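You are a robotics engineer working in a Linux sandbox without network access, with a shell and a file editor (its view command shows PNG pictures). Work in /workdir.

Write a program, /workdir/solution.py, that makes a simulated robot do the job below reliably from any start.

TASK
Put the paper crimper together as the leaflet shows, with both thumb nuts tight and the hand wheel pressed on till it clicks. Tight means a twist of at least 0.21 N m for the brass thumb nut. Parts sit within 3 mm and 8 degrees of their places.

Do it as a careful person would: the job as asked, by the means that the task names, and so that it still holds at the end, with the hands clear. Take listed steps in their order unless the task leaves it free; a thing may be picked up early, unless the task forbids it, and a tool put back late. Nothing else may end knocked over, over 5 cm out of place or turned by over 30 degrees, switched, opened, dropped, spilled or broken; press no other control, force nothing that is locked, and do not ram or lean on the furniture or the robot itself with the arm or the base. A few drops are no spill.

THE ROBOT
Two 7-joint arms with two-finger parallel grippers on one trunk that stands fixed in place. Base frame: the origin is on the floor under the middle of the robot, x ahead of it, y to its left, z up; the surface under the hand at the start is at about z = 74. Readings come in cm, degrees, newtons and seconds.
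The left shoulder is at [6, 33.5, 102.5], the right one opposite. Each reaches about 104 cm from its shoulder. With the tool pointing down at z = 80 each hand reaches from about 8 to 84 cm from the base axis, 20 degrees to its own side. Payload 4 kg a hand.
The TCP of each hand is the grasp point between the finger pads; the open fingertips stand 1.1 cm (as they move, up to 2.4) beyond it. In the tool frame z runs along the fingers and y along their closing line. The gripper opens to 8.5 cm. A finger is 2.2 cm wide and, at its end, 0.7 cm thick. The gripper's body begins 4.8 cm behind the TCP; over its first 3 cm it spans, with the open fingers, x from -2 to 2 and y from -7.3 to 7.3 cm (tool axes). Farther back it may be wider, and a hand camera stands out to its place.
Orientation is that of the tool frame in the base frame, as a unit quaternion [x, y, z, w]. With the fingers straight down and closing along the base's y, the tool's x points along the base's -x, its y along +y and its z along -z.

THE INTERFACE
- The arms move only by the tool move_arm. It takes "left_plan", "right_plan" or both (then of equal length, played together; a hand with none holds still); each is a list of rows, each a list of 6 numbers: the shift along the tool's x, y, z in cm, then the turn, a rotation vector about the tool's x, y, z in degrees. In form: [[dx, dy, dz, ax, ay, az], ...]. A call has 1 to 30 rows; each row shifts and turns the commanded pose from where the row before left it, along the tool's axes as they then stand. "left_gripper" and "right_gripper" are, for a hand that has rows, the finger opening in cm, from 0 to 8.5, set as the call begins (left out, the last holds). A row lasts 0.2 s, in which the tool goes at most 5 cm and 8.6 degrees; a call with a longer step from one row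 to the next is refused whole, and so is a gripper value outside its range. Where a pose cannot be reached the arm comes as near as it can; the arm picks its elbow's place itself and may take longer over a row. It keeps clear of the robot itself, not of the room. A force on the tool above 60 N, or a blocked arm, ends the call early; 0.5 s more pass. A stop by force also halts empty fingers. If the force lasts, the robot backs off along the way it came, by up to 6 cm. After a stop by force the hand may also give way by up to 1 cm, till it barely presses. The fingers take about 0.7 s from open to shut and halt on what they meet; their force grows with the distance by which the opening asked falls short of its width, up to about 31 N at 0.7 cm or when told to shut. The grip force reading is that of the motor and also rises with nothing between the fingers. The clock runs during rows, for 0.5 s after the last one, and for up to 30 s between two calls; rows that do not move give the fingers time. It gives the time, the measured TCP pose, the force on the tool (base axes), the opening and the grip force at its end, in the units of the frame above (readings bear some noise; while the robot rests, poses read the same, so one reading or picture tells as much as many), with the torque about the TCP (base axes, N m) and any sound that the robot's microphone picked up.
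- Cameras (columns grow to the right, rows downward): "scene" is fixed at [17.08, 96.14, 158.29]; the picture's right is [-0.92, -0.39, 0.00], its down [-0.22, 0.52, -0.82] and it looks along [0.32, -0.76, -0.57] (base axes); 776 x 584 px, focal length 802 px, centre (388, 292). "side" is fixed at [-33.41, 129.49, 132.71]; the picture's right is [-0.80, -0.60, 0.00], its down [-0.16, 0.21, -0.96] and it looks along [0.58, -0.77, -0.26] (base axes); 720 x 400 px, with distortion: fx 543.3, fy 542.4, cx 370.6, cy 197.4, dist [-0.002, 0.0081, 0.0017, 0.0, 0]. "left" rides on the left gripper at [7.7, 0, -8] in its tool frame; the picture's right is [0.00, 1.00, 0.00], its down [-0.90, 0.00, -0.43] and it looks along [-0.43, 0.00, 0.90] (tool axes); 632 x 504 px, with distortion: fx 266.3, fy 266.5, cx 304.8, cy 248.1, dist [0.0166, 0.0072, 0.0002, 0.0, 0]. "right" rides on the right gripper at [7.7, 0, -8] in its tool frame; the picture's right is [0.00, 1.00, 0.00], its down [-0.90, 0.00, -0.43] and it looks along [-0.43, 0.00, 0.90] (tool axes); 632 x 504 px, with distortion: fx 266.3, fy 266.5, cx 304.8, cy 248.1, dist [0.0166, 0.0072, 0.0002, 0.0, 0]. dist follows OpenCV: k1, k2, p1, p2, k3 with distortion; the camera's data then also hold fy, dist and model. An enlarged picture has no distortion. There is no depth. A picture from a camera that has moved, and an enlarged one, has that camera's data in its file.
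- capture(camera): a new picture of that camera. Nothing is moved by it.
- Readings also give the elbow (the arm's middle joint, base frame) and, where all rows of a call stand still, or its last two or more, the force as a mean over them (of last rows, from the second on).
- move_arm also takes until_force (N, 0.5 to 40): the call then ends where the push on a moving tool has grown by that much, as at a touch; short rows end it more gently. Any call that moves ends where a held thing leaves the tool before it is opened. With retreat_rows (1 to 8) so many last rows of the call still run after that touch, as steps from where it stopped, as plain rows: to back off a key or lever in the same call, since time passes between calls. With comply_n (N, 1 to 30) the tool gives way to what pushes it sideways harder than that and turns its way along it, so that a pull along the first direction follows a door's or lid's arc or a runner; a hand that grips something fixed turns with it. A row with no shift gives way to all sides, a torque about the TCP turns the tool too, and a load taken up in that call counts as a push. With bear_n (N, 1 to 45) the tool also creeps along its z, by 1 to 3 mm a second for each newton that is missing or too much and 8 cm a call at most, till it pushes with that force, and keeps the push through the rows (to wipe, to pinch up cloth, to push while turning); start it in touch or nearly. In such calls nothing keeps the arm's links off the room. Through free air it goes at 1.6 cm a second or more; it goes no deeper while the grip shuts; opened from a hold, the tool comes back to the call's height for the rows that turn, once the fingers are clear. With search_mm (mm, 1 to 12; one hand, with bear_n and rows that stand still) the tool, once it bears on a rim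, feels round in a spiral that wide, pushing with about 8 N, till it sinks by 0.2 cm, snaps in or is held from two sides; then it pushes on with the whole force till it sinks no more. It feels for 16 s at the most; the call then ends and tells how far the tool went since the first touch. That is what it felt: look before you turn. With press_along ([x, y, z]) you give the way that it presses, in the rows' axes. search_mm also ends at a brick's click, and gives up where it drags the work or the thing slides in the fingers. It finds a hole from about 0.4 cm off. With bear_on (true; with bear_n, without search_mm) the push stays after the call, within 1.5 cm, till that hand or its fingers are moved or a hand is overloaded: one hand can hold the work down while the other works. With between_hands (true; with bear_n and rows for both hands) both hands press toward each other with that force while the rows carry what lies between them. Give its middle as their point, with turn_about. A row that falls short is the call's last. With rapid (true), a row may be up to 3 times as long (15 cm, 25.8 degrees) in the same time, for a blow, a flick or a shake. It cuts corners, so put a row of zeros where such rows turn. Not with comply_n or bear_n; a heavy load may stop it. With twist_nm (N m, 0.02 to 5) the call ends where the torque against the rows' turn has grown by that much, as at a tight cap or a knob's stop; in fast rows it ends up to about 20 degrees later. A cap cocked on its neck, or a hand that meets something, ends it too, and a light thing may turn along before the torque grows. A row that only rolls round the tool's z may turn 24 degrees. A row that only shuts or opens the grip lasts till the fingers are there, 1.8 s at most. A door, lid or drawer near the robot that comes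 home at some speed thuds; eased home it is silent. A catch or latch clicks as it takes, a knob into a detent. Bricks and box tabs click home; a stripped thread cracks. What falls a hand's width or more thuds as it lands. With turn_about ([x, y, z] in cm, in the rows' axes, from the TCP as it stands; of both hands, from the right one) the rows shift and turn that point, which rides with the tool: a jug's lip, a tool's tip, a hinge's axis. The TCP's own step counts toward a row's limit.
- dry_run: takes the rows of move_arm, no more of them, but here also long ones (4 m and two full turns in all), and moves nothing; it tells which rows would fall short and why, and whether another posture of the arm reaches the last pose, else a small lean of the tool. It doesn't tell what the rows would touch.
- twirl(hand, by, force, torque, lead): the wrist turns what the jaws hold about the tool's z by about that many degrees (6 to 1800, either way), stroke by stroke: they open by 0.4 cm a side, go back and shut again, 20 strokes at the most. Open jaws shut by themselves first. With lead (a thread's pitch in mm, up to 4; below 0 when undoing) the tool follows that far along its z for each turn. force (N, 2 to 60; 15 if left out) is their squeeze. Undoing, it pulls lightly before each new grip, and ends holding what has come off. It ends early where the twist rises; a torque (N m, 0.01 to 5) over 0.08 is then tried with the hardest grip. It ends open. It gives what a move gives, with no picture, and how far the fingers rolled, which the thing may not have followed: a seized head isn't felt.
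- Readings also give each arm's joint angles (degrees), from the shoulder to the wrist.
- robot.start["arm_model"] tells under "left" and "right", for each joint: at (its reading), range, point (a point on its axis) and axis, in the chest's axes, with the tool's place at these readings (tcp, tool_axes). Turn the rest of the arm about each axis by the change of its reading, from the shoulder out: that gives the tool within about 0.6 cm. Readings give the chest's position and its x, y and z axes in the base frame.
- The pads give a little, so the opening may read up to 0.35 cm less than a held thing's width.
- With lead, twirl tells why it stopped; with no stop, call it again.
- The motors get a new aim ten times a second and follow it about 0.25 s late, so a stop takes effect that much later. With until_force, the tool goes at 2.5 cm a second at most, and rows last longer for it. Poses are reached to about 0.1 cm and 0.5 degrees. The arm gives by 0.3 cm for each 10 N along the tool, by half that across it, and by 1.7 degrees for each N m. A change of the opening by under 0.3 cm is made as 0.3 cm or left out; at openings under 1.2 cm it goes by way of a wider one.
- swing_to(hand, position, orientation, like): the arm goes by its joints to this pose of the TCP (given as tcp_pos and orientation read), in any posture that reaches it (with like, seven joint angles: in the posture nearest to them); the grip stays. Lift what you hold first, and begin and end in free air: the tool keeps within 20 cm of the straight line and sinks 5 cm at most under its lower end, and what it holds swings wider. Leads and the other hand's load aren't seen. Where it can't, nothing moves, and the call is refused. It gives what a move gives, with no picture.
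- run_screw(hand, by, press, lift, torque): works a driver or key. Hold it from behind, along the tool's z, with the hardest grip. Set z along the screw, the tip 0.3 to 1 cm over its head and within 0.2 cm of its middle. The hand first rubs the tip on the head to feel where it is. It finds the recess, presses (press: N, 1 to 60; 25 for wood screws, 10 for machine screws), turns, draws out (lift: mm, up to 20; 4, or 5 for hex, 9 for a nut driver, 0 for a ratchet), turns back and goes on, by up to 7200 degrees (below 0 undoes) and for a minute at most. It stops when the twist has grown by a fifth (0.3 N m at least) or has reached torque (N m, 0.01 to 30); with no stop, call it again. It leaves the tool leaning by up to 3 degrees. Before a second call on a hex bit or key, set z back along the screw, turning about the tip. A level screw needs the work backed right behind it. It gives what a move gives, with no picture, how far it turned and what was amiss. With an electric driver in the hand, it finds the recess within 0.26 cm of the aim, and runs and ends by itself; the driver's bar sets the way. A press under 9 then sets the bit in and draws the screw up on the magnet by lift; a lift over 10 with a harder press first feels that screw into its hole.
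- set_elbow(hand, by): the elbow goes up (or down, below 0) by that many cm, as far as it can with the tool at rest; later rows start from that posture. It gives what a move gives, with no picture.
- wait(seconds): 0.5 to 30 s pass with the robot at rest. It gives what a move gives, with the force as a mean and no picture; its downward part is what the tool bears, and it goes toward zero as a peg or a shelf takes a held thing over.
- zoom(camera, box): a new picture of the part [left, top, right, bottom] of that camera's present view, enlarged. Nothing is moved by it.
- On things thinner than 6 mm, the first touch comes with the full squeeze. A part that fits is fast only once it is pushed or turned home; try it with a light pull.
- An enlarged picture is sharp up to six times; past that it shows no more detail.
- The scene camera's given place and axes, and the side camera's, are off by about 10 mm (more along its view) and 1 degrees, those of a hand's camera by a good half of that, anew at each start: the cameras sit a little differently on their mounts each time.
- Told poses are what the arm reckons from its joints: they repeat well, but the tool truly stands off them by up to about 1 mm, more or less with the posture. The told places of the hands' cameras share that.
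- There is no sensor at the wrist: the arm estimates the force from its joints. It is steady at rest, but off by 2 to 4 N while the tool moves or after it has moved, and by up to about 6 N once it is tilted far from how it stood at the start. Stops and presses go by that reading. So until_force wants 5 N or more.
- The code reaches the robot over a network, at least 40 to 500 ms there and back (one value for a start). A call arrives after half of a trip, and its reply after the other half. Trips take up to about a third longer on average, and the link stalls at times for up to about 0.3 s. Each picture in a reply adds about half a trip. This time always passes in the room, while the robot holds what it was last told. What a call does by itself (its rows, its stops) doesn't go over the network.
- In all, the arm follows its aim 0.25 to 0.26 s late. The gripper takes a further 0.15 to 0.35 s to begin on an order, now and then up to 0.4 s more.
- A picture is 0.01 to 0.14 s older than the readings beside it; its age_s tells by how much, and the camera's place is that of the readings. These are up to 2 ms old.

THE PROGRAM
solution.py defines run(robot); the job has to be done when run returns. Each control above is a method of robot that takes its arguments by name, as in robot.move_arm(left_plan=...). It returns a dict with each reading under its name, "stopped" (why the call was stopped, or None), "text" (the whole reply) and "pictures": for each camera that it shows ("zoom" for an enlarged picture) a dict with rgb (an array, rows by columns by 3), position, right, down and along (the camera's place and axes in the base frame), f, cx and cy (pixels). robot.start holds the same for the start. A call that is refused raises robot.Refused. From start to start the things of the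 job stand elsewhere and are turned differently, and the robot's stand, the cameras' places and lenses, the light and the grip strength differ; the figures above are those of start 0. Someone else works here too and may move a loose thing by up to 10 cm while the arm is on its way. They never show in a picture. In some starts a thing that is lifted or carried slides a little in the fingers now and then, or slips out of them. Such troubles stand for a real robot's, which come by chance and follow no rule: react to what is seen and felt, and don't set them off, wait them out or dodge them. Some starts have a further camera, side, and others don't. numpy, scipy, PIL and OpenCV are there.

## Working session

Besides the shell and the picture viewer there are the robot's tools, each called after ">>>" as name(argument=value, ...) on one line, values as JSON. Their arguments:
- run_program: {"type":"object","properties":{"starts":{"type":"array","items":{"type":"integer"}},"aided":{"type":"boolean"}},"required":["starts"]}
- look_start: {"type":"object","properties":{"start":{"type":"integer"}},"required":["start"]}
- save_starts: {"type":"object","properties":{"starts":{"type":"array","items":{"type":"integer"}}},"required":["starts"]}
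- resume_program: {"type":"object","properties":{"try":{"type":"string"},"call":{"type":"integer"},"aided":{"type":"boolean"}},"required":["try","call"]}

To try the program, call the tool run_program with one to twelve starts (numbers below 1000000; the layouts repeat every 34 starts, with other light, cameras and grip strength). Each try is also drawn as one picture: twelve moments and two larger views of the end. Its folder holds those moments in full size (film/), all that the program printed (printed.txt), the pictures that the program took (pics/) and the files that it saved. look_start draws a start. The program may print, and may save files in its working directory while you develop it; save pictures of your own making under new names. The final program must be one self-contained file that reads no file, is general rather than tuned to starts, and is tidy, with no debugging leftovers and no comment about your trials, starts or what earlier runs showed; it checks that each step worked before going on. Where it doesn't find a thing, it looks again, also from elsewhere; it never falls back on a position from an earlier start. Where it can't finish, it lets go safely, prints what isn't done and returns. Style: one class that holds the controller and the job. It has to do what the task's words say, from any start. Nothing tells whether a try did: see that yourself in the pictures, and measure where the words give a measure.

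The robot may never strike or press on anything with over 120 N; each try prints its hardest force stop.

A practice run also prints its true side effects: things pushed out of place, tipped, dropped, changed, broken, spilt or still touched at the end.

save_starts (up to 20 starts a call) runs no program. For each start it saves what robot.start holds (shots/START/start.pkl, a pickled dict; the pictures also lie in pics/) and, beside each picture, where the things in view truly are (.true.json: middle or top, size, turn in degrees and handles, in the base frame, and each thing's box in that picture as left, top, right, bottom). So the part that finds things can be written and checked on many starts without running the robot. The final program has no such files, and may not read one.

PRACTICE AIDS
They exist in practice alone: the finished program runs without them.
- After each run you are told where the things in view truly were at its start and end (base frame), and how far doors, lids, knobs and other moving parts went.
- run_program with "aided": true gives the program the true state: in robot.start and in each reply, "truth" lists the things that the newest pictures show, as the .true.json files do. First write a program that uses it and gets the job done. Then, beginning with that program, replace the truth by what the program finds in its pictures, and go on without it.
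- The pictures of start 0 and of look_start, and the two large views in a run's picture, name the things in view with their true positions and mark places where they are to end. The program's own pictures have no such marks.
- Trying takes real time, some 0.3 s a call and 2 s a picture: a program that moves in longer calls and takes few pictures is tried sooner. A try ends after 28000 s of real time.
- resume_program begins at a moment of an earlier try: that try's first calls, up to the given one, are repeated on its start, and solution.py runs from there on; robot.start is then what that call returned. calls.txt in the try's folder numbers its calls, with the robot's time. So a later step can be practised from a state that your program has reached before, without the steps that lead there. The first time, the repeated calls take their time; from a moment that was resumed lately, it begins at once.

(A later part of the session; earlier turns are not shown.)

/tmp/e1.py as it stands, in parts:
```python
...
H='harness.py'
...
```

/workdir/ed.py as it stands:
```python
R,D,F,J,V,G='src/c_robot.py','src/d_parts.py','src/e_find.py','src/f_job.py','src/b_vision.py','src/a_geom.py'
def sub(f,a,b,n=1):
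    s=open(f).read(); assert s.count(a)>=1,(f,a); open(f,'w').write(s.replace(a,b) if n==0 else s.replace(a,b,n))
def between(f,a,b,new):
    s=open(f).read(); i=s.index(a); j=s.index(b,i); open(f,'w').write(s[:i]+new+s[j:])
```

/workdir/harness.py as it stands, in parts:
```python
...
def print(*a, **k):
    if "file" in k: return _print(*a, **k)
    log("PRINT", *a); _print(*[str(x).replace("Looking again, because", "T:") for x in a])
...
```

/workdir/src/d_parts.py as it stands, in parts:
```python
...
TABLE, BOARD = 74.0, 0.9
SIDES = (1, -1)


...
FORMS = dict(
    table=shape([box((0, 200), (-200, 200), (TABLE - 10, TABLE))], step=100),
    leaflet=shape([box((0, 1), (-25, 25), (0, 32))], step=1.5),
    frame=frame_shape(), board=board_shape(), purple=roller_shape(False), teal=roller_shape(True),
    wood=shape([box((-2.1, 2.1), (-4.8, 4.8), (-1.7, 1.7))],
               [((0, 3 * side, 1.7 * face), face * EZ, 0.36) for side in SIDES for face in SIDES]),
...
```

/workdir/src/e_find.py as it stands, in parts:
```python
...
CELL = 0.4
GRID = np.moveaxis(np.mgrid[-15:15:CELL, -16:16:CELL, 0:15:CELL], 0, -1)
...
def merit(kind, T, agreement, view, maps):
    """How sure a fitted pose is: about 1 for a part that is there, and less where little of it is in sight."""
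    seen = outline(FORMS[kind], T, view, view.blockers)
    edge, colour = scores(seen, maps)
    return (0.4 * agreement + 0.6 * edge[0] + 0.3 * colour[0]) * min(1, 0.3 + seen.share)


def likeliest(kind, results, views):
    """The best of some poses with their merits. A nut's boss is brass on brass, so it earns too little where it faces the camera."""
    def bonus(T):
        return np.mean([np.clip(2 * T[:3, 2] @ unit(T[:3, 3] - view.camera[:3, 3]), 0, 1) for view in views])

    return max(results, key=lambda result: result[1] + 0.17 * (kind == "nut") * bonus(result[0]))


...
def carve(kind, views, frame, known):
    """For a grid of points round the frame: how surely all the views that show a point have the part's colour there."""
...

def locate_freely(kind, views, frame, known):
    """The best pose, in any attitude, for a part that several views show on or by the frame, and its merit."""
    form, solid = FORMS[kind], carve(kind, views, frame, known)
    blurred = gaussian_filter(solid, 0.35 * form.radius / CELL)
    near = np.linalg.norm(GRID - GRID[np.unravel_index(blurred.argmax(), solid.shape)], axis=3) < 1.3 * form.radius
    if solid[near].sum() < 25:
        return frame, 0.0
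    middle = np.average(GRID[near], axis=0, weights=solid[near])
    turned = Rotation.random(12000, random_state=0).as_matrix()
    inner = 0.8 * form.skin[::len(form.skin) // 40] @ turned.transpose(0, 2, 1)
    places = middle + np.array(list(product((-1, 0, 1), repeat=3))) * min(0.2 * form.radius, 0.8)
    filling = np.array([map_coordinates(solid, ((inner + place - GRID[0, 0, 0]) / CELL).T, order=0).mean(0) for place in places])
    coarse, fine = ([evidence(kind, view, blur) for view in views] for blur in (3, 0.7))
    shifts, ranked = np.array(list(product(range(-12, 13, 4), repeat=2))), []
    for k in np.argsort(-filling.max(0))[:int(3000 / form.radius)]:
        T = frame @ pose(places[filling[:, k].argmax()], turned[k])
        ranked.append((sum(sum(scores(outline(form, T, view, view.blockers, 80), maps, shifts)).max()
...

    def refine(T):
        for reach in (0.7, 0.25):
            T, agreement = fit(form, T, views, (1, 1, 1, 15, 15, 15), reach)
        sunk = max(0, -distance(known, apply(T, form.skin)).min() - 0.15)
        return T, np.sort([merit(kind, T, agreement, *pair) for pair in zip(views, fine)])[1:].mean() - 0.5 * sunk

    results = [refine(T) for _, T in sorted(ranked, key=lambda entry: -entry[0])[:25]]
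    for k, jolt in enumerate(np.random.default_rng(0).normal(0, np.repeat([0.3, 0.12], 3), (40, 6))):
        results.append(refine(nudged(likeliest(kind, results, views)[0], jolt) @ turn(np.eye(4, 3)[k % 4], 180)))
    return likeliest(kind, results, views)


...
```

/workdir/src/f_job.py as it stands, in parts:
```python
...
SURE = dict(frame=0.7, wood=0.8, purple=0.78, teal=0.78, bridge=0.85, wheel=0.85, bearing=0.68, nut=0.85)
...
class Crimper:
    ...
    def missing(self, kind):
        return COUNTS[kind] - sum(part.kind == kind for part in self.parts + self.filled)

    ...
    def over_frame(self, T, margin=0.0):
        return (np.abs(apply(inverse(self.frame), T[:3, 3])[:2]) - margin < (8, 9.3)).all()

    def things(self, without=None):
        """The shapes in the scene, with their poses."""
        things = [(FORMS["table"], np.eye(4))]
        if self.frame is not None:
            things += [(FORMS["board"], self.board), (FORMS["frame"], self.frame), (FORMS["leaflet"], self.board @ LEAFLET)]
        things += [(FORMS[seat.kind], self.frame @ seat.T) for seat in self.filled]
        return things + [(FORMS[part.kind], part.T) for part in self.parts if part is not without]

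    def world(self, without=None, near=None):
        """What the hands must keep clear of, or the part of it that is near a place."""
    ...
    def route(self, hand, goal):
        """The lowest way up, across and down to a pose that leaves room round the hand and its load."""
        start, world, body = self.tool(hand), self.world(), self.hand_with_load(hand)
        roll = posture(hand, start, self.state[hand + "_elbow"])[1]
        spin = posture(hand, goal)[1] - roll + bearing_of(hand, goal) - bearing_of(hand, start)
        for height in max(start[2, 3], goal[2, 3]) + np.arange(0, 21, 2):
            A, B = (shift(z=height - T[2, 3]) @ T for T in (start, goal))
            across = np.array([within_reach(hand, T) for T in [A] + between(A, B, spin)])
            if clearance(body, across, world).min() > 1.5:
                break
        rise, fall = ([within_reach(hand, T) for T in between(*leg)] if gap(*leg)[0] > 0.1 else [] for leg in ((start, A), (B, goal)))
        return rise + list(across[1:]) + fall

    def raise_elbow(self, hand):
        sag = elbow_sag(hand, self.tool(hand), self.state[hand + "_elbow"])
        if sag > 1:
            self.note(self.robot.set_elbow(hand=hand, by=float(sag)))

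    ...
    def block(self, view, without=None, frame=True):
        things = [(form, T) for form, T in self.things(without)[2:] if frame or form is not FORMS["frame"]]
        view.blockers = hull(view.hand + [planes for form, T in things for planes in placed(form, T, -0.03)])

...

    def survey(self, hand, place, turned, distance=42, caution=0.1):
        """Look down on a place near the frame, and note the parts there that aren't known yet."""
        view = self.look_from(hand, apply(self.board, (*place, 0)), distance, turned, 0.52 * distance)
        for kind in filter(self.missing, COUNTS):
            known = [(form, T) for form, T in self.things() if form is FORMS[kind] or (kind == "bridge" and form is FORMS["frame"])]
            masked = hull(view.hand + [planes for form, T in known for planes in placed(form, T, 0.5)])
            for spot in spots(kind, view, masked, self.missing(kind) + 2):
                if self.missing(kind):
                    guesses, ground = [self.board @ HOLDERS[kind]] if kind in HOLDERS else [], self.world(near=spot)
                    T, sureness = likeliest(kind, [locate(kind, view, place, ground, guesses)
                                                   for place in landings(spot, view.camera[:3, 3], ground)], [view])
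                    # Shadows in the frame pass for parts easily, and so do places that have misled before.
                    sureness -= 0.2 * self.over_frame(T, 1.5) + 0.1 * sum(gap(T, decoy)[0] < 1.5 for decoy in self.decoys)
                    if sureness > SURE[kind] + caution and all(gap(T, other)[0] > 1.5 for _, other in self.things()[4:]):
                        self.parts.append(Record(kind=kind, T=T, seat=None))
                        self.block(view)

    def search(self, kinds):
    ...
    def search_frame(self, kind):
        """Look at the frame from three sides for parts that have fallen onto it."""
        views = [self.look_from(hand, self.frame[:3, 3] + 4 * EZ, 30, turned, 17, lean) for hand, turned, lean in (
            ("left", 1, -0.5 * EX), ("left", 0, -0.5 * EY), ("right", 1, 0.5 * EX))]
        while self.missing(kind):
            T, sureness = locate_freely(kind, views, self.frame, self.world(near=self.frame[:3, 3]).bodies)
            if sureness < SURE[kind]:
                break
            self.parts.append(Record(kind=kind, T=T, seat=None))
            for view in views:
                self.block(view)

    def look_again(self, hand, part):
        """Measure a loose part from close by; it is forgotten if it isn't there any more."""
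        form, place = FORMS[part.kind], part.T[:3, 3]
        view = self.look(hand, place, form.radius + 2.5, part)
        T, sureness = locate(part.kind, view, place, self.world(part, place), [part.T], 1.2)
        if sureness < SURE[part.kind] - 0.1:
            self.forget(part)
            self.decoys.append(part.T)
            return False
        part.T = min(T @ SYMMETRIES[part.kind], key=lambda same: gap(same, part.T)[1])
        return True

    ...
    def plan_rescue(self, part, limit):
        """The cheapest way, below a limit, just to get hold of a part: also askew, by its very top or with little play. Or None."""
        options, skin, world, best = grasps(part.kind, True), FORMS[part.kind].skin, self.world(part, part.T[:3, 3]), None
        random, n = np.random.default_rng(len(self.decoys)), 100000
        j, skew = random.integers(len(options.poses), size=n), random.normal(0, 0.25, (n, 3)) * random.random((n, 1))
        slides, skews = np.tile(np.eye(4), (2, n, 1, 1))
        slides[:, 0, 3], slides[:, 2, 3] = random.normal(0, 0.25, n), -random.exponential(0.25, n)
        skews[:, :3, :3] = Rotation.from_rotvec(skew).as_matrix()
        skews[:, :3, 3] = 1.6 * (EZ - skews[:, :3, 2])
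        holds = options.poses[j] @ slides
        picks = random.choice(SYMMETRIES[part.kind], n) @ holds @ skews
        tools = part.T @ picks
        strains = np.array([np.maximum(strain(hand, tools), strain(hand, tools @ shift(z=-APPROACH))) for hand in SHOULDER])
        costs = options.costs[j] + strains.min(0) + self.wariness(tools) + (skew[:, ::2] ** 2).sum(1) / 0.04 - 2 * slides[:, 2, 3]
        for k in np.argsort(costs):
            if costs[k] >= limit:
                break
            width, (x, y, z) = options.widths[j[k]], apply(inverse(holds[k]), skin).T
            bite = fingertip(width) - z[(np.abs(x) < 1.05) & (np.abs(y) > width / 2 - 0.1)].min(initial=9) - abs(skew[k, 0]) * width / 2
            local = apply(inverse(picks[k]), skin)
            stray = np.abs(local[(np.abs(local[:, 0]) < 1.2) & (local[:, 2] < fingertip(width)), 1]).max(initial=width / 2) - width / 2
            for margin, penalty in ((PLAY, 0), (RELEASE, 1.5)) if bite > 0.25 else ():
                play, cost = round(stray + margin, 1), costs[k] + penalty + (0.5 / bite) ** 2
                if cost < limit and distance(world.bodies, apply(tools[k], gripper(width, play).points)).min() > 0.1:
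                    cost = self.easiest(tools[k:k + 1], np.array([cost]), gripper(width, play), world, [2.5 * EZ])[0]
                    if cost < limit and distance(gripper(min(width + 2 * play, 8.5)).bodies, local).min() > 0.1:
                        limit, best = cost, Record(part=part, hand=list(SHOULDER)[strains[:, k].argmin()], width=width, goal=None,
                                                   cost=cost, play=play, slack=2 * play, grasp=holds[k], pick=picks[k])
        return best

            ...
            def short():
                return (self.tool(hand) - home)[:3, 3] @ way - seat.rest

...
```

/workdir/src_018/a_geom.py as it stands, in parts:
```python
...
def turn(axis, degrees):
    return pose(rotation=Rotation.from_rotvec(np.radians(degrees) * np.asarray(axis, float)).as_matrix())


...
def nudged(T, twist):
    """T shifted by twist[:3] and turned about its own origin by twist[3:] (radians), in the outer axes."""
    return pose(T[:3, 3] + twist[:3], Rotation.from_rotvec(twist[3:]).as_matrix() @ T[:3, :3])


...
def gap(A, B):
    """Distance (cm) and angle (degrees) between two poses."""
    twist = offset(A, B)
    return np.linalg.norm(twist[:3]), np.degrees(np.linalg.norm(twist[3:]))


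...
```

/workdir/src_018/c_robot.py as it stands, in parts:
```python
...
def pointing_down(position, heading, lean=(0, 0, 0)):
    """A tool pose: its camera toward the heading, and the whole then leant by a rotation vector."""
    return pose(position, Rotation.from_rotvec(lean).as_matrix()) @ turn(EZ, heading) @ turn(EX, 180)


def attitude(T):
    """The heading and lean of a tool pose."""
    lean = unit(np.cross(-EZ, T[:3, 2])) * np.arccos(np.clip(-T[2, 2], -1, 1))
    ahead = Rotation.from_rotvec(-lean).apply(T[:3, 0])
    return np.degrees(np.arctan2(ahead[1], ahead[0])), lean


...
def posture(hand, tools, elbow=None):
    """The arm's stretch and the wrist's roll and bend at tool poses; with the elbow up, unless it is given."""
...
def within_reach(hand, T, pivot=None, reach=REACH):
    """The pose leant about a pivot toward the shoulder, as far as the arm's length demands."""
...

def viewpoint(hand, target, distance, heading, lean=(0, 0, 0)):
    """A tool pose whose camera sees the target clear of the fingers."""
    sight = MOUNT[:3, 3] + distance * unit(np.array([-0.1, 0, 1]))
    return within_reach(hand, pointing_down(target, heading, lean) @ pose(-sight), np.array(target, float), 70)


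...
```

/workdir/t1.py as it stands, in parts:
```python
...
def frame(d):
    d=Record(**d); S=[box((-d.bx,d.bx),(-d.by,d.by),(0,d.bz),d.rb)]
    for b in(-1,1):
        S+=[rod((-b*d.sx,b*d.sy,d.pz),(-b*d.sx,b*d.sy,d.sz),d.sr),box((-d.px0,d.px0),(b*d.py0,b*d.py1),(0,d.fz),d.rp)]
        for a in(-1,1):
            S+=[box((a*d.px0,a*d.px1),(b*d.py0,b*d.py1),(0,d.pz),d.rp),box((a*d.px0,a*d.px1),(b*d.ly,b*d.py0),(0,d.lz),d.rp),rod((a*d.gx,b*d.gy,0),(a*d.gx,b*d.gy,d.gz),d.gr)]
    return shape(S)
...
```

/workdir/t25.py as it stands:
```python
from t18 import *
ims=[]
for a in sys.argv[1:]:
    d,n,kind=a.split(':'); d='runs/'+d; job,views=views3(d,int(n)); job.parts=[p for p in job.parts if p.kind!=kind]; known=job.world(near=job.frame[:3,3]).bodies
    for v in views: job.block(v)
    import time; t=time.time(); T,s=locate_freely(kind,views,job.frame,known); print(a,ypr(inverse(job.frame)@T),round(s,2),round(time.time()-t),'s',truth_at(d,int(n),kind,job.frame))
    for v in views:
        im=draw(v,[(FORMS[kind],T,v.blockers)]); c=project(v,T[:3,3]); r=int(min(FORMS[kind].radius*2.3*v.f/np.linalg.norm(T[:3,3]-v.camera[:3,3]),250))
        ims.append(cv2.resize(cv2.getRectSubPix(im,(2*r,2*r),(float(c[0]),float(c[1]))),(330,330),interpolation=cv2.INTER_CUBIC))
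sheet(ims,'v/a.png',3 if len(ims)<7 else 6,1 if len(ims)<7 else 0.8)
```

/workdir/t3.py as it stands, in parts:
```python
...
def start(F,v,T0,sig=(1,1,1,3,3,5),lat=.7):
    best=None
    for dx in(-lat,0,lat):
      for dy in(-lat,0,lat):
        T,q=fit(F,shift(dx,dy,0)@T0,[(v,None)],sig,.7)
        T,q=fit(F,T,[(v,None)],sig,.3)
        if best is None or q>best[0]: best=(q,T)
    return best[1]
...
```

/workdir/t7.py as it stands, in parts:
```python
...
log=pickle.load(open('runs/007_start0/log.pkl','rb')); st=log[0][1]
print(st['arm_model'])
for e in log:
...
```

View /workdir/v/a.png

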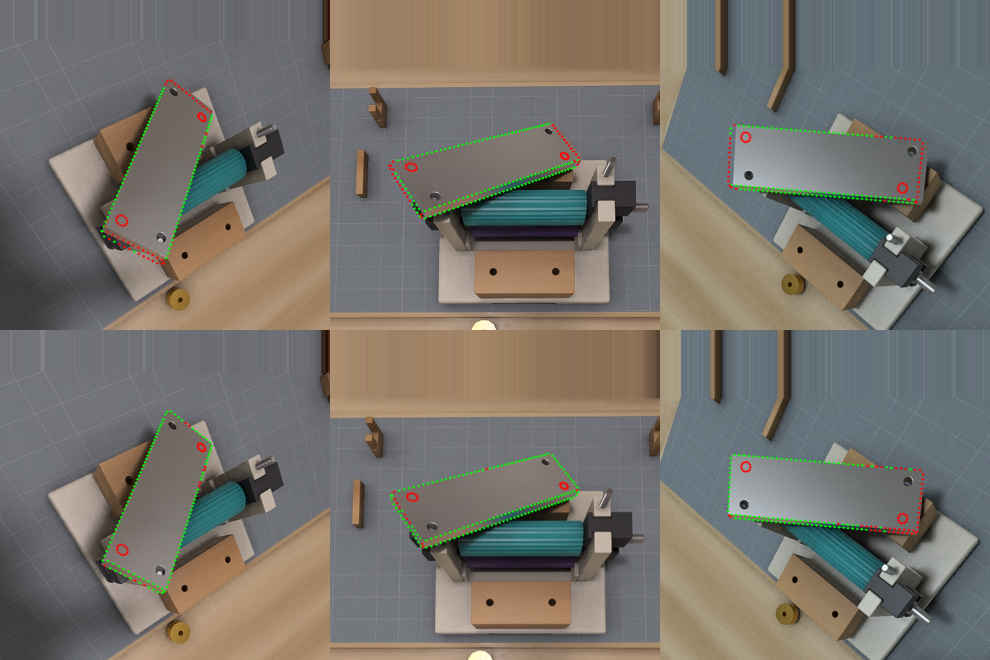

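```bash
cd /workdir && export OMP_NUM_THREADS=1 OPENBLAS_NUM_THREADS=1 && python3 - <<'E'
import pickle
s=pickle.load(open('shots/0/start.pkl','rb')); print([j['range'] for j in s['arm_model']['left']['joints']] if 'joints' in s['arm_model']['left'] else s['arm_model']['left'])
from ed import *
between(F,'''def locate_freely(''','''    turned = Rotation.random''','''def heaps(kind, solid):
    """The middles of the part-sized heaps in a carved grid that lie over the frame or against it."""
    solid, radius = solid.copy(), FORMS[kind].radius
    for _ in range(4):
        peak = np.unravel_index(gaussian_filter(solid, 0.35 * radius / CELL).argmax(), solid.shape)
        near = np.linalg.norm(GRID - GRID[peak], axis=3) < 1.3 * radius
        if solid[near].sum() < 25:
            return
        middle = np.average(GRID[near], axis=0, weights=solid[near])
        solid[near] = 0
        if (np.abs(middle[:2]) < PLATE + 2 + radius / 4).all():
            yield middle


def locate_freely(kind, views, frame, known, solid, middle):
    """The best pose, in any attitude, for the part that makes a heap in a carved grid, and its merit."""
    form = FORMS[kind]
''')
sub(F,'''    for k, jolt in enumerate(np.random.default_rng(0).normal(0, np.repeat([0.3, 0.12], 3), (40, 6))):
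        results.append(refine(nudged(likeliest(kind, results, views)[0], jolt) @ turn(np.eye(4, 3)[k % 4], 180)))
''','''    random, flips = np.random.default_rng(0), [np.eye(4)] + [turn(axis, 180) for axis in np.eye(3)]
    for spread, flip in product((0, 0.5, 0.3, 0.1, 0, 0.5, 0.3, 0.1, 0.3, 0), flips):
        jolt = random.normal(0, spread, 6) / np.repeat([1, form.radius], 3)
        results.append(refine(nudged(likeliest(kind, results, views)[0], jolt) @ flip))
''')
sub(D,'''SIDES = (1, -1)
''','''PLATE, SIDES = np.array([8, 9.3]), (1, -1)
''')
sub(J,'''[:2]) - margin < (8, 9.3)).all()''','''[:2]) < PLATE + margin).all()''')
between(J,'''        while self.missing(kind):
            T, sureness = locate_freely''','''    def look_again(''','''        known = self.world(near=self.frame[:3, 3]).bodies
        solid = carve(kind, views, self.frame, known)
        for middle in heaps(kind, solid):
            if self.missing(kind):
                self.admit(kind, *locate_freely(kind, views, self.frame, known, solid, middle))

''')
sub(J,'''                    if sureness > SURE[kind] + caution and all(gap(T, other)[0] > 1.5 for _, other in self.things()[4:]):
                        self.parts.append(Record(kind=kind, T=T, seat=None))
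                        self.block(view)
''','''                    self.admit(kind, T, sureness - caution)
                    self.block(view)
''')
sub(J,'''    def survey(self''','''    def admit(self, kind, T, sureness):
        """Note a part that has been found, if that is sure enough and nothing else is known to be there."""
        if sureness > SURE[kind] and all(gap(T, other)[0] > 1.5 for _, other in self.things()[4:]):
            self.parts.append(Record(kind=kind, T=T, seat=None))

    def survey(self''')
sub(J,'''z[(np.abs(x) < 1.05) &''','''z[(np.abs(x) < 0.55) &''')
sub(R,'''def viewpoint(''','''def eased(hand, T):
    """A pose on the way, leant less where the wrist would bend too far, and more where the arm is too short."""
    heading, lean = attitude(T)
    choices = (pointing_down(T[:3, 3], heading, share * lean) for share in np.linspace(1, 0, 21))
    return within_reach(hand, next((choice for choice in choices if posture(hand, choice)[2] < 100), T))


def viewpoint(''')
sub(J,'''across = np.array([within_reach(hand, T) for T in [A]''','''across = np.array([eased(hand, T) for T in [A]''')
between(J,'''        rise, fall = ([within_reach''','''    def raise_elbow''','''        rise, fall = ([eased(hand, T) for T in between(*leg)] if gap(*leg)[0] > 0.1 else [] for leg in ((start, A), (B, goal)))
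        return (rise + list(across[1:]) + fall)[:-1] + [within_reach(hand, goal)]

''')
s=open('t25.py').read().replace("T,s=locate_freely(kind,views,job.frame,known)","solid=carve(kind,views,job.frame,known); H=list(heaps(kind,solid)); print(np.round(H,1).tolist()); T,s=locate_freely(kind,views,job.frame,known,solid,H[0])"); open('t25.py','w').write(s)
E
python3 t25.py 019_start78:249:bridge 019_start78:391:bridge 018_start36:343:bridge 018_start43:421:bridge 018_start42:213:bearing 019_start77:448:nut; grep -n "def route" -A16 src/f_job.py
```

```text
{'at': [-0.47, 23.18, -43.04, 83.33, 15.79, 79.61, 136.96], 'range': [[-175.0, 175.0], [-126.0, 126.0], [-175.0, 175.0], [2.0, 145.0], [-175.0, 175.0], [-117.0, 117.0], [-175.0, 175.0]], 'point': [[6.0, 33.0, -12.84], [6.0, 33.54, 0.0], [14.27, 34.24, 19.34], [22.15, 33.84, 38.85], [36.74, 19.36, 35.29], [44.34, 12.23, 33.4], [44.33, 12.19, 16.65]], 'axis': [[0.0, 0.0, -1.0], [-0.0081, 1.0, 0.0], [0.3936, 0.0032, 0.9193], [0.6214, 0.736, -0.2686], [0.7186, -0.6721, -0.1789], [0.6829, 0.7305, -0.001], [0.0005, -0.0018, -1.0]], 'slides': [False, False, False, False, False, False, False], 'tcp': [44.34, 12.16, 2.45], 'tool_axes': [[-1.0, 0.0006, -0.0005], [0.0006, 1.0, -0.0018], [0.0005, -0.0018, -1.0]]}
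[[1.2, 4.6, 9.6]]
019_start78:249:bridge [ 3.086  2.251  8.278 21.526  5.674 33.783] 0.9 9 s {(3.0, 2.1, 8.2): (121, 23)}
[[1.2, 4.6, 9.6]]
019_start78:391:bridge [   3.082    2.257    8.265  -21.537   -5.781 -146.155] 0.89 9 s {(3.0, 2.1, 8.2): (121, 23)}
[[1.9, 2.9, 7.8]]
018_start36:343:bridge [   2.439    1.653    8.276  -20.242   -8.36  -152.867] 0.93 9 s {(2.6, 1.8, 8.3): (114, 22)}
[[5.9, 4.6, 5.5], [3.6, -5.2, 5.3]]
018_start43:421:bridge [ 5.906  3.114  5.197  0.245 -2.963 -6.68 ] 1.09 9 s {(5.8, 3.2, 5.2): (-98, 0)}
[[1.7, 3.2, 5.4], [-0.1, 7.3, 6.9]]
018_start42:213:bearing [   1.518    2.881    5.263  160.993  -22.123 -139.255] 1.01 9 s {(1.6, 2.9, 5.3): (123, 150), (-10.7, 12.9, 0.5): (-110, 16), (0.1, 7.5, 5.0): (90, 1)}
[[-6.0, 6.1, 2.7], [1.3, -6.4, 12.5]]
019_start77:448:nut [  -6.216    6.152    2.22  -178.934   -0.465 -149.394] 0.99 10 s {(-6.1, 6.2, 2.1): (47, 180), (1.7, -6.7, 11.2): (-135, 0)}
117:    def route(self, hand, goal):
118-        """The lowest way up, across and down to a pose that leaves room round the hand and its load."""
119-        start, world, body = self.tool(hand), self.world(), self.hand_with_load(hand)
120-        roll = posture(hand, start, self.state[hand + "_elbow"])[1]
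121-        spin = posture(hand, goal)[1] - roll + bearing_of(hand, goal) - bearing_of(hand, start)
122-        for height in max(start[2, 3], goal[2, 3]) + np.arange(0, 21, 2):
123-            A, B = (shift(z=height - T[2, 3]) @ T for T in (start, goal))
124-            across = np.array([eased(hand, T) for T in [A] + between(A, B, spin)])
125-            if clearance(body, across, world).min() > 1.5:
126-                break
127-        rise, fall = ([eased(hand, T) for T in between(*leg)] if gap(*leg)[0] > 0.1 else [] for leg in ((start, A), (B, goal)))
128-        return (rise + list(across[1:]) + fall)[:-1] + [within_reach(hand, goal)]
129-
130-    def raise_elbow(self, hand):
131-        sag = elbow_sag(hand, self.tool(hand), self.state[hand + "_elbow"])
132-        if sag > 1:
133-            self.note(self.robot.set_elbow(hand=hand, by=float(sag)))
```

```bash
cd /workdir && ls && wc -l src/*.py && cat build.py && cat src/a_geom.py
```

```text
build.py
cal008.pkl
dev.py
ed.py
exp1.py
exp2.py
exp3.py
harness.py
lib0.py
mont.py
o1.txt
o2.txt
pics
runs
shots
solution.py
src
src_012
src_017
src_018
start0
t1.py
t10.py
t11.py
t12.py
t13.py
t14.py
t15.py
t16.py
t17.py
t18.py
t19.py
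t2.py
t20.py
t21.py
t22.py
t23.py
t24.py
t25.py
t3.py
t4.py
t5.py
t6.py
t7.py
t8.py
t9.py
v
  175 src/a_geom.py
  119 src/b_vision.py
  143 src/c_robot.py
  160 src/d_parts.py
  255 src/e_find.py
  732 src/f_job.py
 1584 total
import sys,glob,base64
src=''.join(open(f).read() for f in sorted(glob.glob('/workdir/src/*.py')))
a=sys.argv[1:]
if a[:1]!=['final']:
    src+=open('/workdir/harness.py').read()
    if len(a)>=2 and a[0]!='-':
        st=open(glob.glob(f'/workdir/runs/{a[0]}*/state_{int(a[1]):04d}.pkl')[0],'rb').read()
        src+=f"RESUME_CALL, RESUME = {a[1]}, {base64.b64encode(st)!r}\n"
    else: src+="RESUME_CALL, RESUME = 0, None\n"
    if len(a)>2: src+=a[2]+"\n"
compile(src,'s','exec'); open('/workdir/solution.py','w').write(src)
from functools import cache
from itertools import product
from types import SimpleNamespace as Record

import cv2
import numpy as np
from scipy.ndimage import gaussian_filter, map_coordinates
from scipy.optimize import least_squares
from scipy.spatial import ConvexHull
from scipy.spatial.transform import Rotation

EX, EY, EZ = np.eye(3)


# ---------------------------------------------------------------- poses (4 x 4, cm)

def pose(position=(0, 0, 0), rotation=np.eye(3)):
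    T = np.eye(4)
    T[:3, :3], T[:3, 3] = rotation, position
    return T


def shift(x=0.0, y=0.0, z=0.0):
    return pose((x, y, z))


def turn(axis, degrees):
    return pose(rotation=Rotation.from_rotvec(np.radians(degrees) * np.asarray(axis, float)).as_matrix())


def inverse(T):
    return pose(-T[:3, :3].T @ T[:3, 3], T[:3, :3].T)


def apply(T, points):
    return np.asarray(points, float) @ T[:3, :3].T + T[:3, 3]


def nudged(T, twist):
    """T shifted by twist[:3] and turned about its own origin by twist[3:] (radians), in the outer axes."""
    return pose(T[:3, 3] + twist[:3], Rotation.from_rotvec(twist[3:]).as_matrix() @ T[:3, :3])


def offset(A, B):
    """The twist that nudges A onto B."""
    return np.r_[B[:3, 3] - A[:3, 3], Rotation.from_matrix(B[:3, :3] @ A[:3, :3].T).as_rotvec()]


def gap(A, B):
    """Distance (cm) and angle (degrees) between two poses."""
    twist = offset(A, B)
    return np.linalg.norm(twist[:3]), np.degrees(np.linalg.norm(twist[3:]))


def unit(v):
    return v / np.maximum(np.linalg.norm(v, axis=-1, keepdims=True), 1e-12)


def dot(a, b):
    return (a * b).sum(-1)


# ---------------------------------------------------------------- shapes

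def box(xs, ys, zs, rounding=0.0):
    low, high = np.sort(np.array([xs, ys, zs], float), axis=1).T
    return Record(kind="box", low=low, high=high, rounding=rounding,
                  planes=np.r_[np.c_[np.eye(3), -high], np.c_[-np.eye(3), low]])


def rod(start, end, radius, sides=0):
    """A cylinder, or a prism with that many sides and its corners at the radius."""
    start, end = np.array(start, float), np.array(end, float)
    axis = unit(end - start)
    u = unit(np.cross(axis, EZ if abs(axis[2]) < 0.9 else EY))
    v = np.cross(axis, u)
    n = sides or 12
    angles = np.arange(n) * 2 * np.pi / n
    normals = np.outer(np.cos(angles), u) + np.outer(np.sin(angles), v)
    planes = np.r_[np.c_[normals, -normals @ start - radius * np.cos(np.pi / n)],
                   [[*axis, -axis @ end], [*-axis, axis @ start]]]
    return Record(kind="rod", start=start, end=end, axis=axis, u=u, v=v, radius=radius, sides=sides,
                  normals=normals, planes=planes)


def hull(planes):
    """Convex bodies, each given by its planes, packed for distance and sight tests."""
    return Record(planes=np.concatenate(planes), starts=np.cumsum([0] + [len(p) for p in planes[:-1]]))


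def placed(shape, T, margin=0.0):
    """The planes of a shape's solids at a pose, grown by a margin."""
    back = inverse(T)
    return [solid.planes @ back - [0, 0, 0, margin] for solid in shape.solids]


def distance(bodies, points):
    """How far each point is outside the nearest body; below zero inside it."""
    heights = points @ bodies.planes[:, :3].T + bodies.planes[:, 3]
    return np.maximum.reduceat(heights, bodies.starts, axis=-1).min(-1)


def clearance(body, poses, world):
    """For each pose of a body, the room that is left between it and the world."""
    turns, places = poses[:, :3, :3], poses[:, None, :3, 3]
    room = distance(world.bodies, body.points @ turns.transpose(0, 2, 1) + places).min(1)
    if len(world.points) and room.max() > 0:
        room = np.minimum(room, distance(body.bodies, (world.points - places) @ turns).min(1))
    return room


def hidden(bodies, points, eye):
    """Whether a body lies between each point and the eye."""
    a = points @ bodies.planes[:, :3].T + bodies.planes[:, 3]
    b = bodies.planes[:, :3] @ eye + bodies.planes[:, 3]
    t = a / np.where(np.abs(a - b) < 1e-9, 1e-9, a - b)
    enter = np.maximum.reduceat(np.where(a > 0, np.where(b > 0, 2, t), 0), bodies.starts, axis=1)
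    leave = np.minimum.reduceat(np.where((a <= 0) & (b > 0), t, 1), bodies.starts, axis=1)
    return (enter < leave).any(1)


def line_marks(start, end, a, b, rounding, step):
    """Marks along an edge between two faces: rows of place, tangent, both face normals and rounding."""
    length = np.linalg.norm(end - start)
    n = max(1, round(length / step))
    points = start + np.outer((np.arange(n) + 0.75) / (n + 0.5), end - start)
    return np.c_[points, np.tile(np.r_[(end - start) / length, a, b, rounding], (n, 1))]


def ring_marks(centre, normal, radius, step, hole=False):
    """Marks round the rim of a disc or of a hole."""
    ring = rod(centre, np.add(centre, normal), radius)
    n = max(12, round(2 * np.pi * radius / step))
    angles = np.arange(n) * 2 * np.pi / n
    out = np.outer(np.cos(angles), ring.u) + np.outer(np.sin(angles), ring.v)
    face = np.tile(ring.axis, (n, 1))
    return np.c_[centre + radius * out, np.cross(face, out), face, face if hole else out, np.zeros(n)]


def solid_marks(solid, step):
    if solid.kind == "box":
        for k in range(3):
            i, j = (k + 1) % 3, (k + 2) % 3
            for si, sj in ((-1, -1), (-1, 1), (1, -1), (1, 1)):
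                a, b = si * np.eye(3)[i], sj * np.eye(3)[j]
                start = np.where(a + b > 0, solid.high, solid.low)
                end = np.where(np.eye(3)[k] > 0, solid.high, start)
                yield line_marks(start, end, a, b, solid.rounding, step)
        return
    for centre, normal in ((solid.start, -solid.axis), (solid.end, solid.axis)):
        if not solid.sides:
            yield ring_marks(centre, normal, solid.radius, step)
            continue
        for side in solid.normals:
            middle = centre + side * solid.radius * np.cos(np.pi / solid.sides)
            half = np.cross(normal, side) * solid.radius * np.sin(np.pi / solid.sides)
            yield line_marks(middle - half, middle + half, normal, side, 0, step)
    for a, b in zip(solid.normals[:solid.sides], np.roll(solid.normals, 1, axis=0)):
        corner = unit(a + b) * solid.radius
        yield line_marks(solid.start + corner, solid.end + corner, a, b, 0, step)


def shape(solids, holes=(), step=0.4):
    """A rigid thing: convex solids, with marks on the edges where its surface folds outward."""
    bodies = hull([solid.planes for solid in solids])
    marks = np.concatenate([m for solid in solids for m in solid_marks(solid, step)])
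    P, A, B = marks[:, :3], marks[:, 6:9], marks[:, 9:12]
    marks = marks[(distance(bodies, P + 0.02 * A - 0.05 * B) > 0) & (distance(bodies, P + 0.02 * B - 0.05 * A) > 0)]
    corners = marks[:, :3]
    marks = np.concatenate([marks] + [ring_marks(np.array(c, float), n, r, step / 2, True) for c, n, r in holes])
    core = hull([solid.planes + [0, 0, 0, 0.03 + 0.3 * getattr(solid, "rounding", 0)] for solid in solids])
    flanks = [np.linspace(solid.start, solid.end, 9) + solid.radius * side
              for solid in solids if solid.kind == "rod" and solid.radius > 0.5 for side in solid.normals]
    return Record(solids=solids, marks=marks, corners=corners, skin=np.concatenate([corners] + flanks), core=core, step=step,
                  radius=np.linalg.norm(corners, axis=1).max())
```

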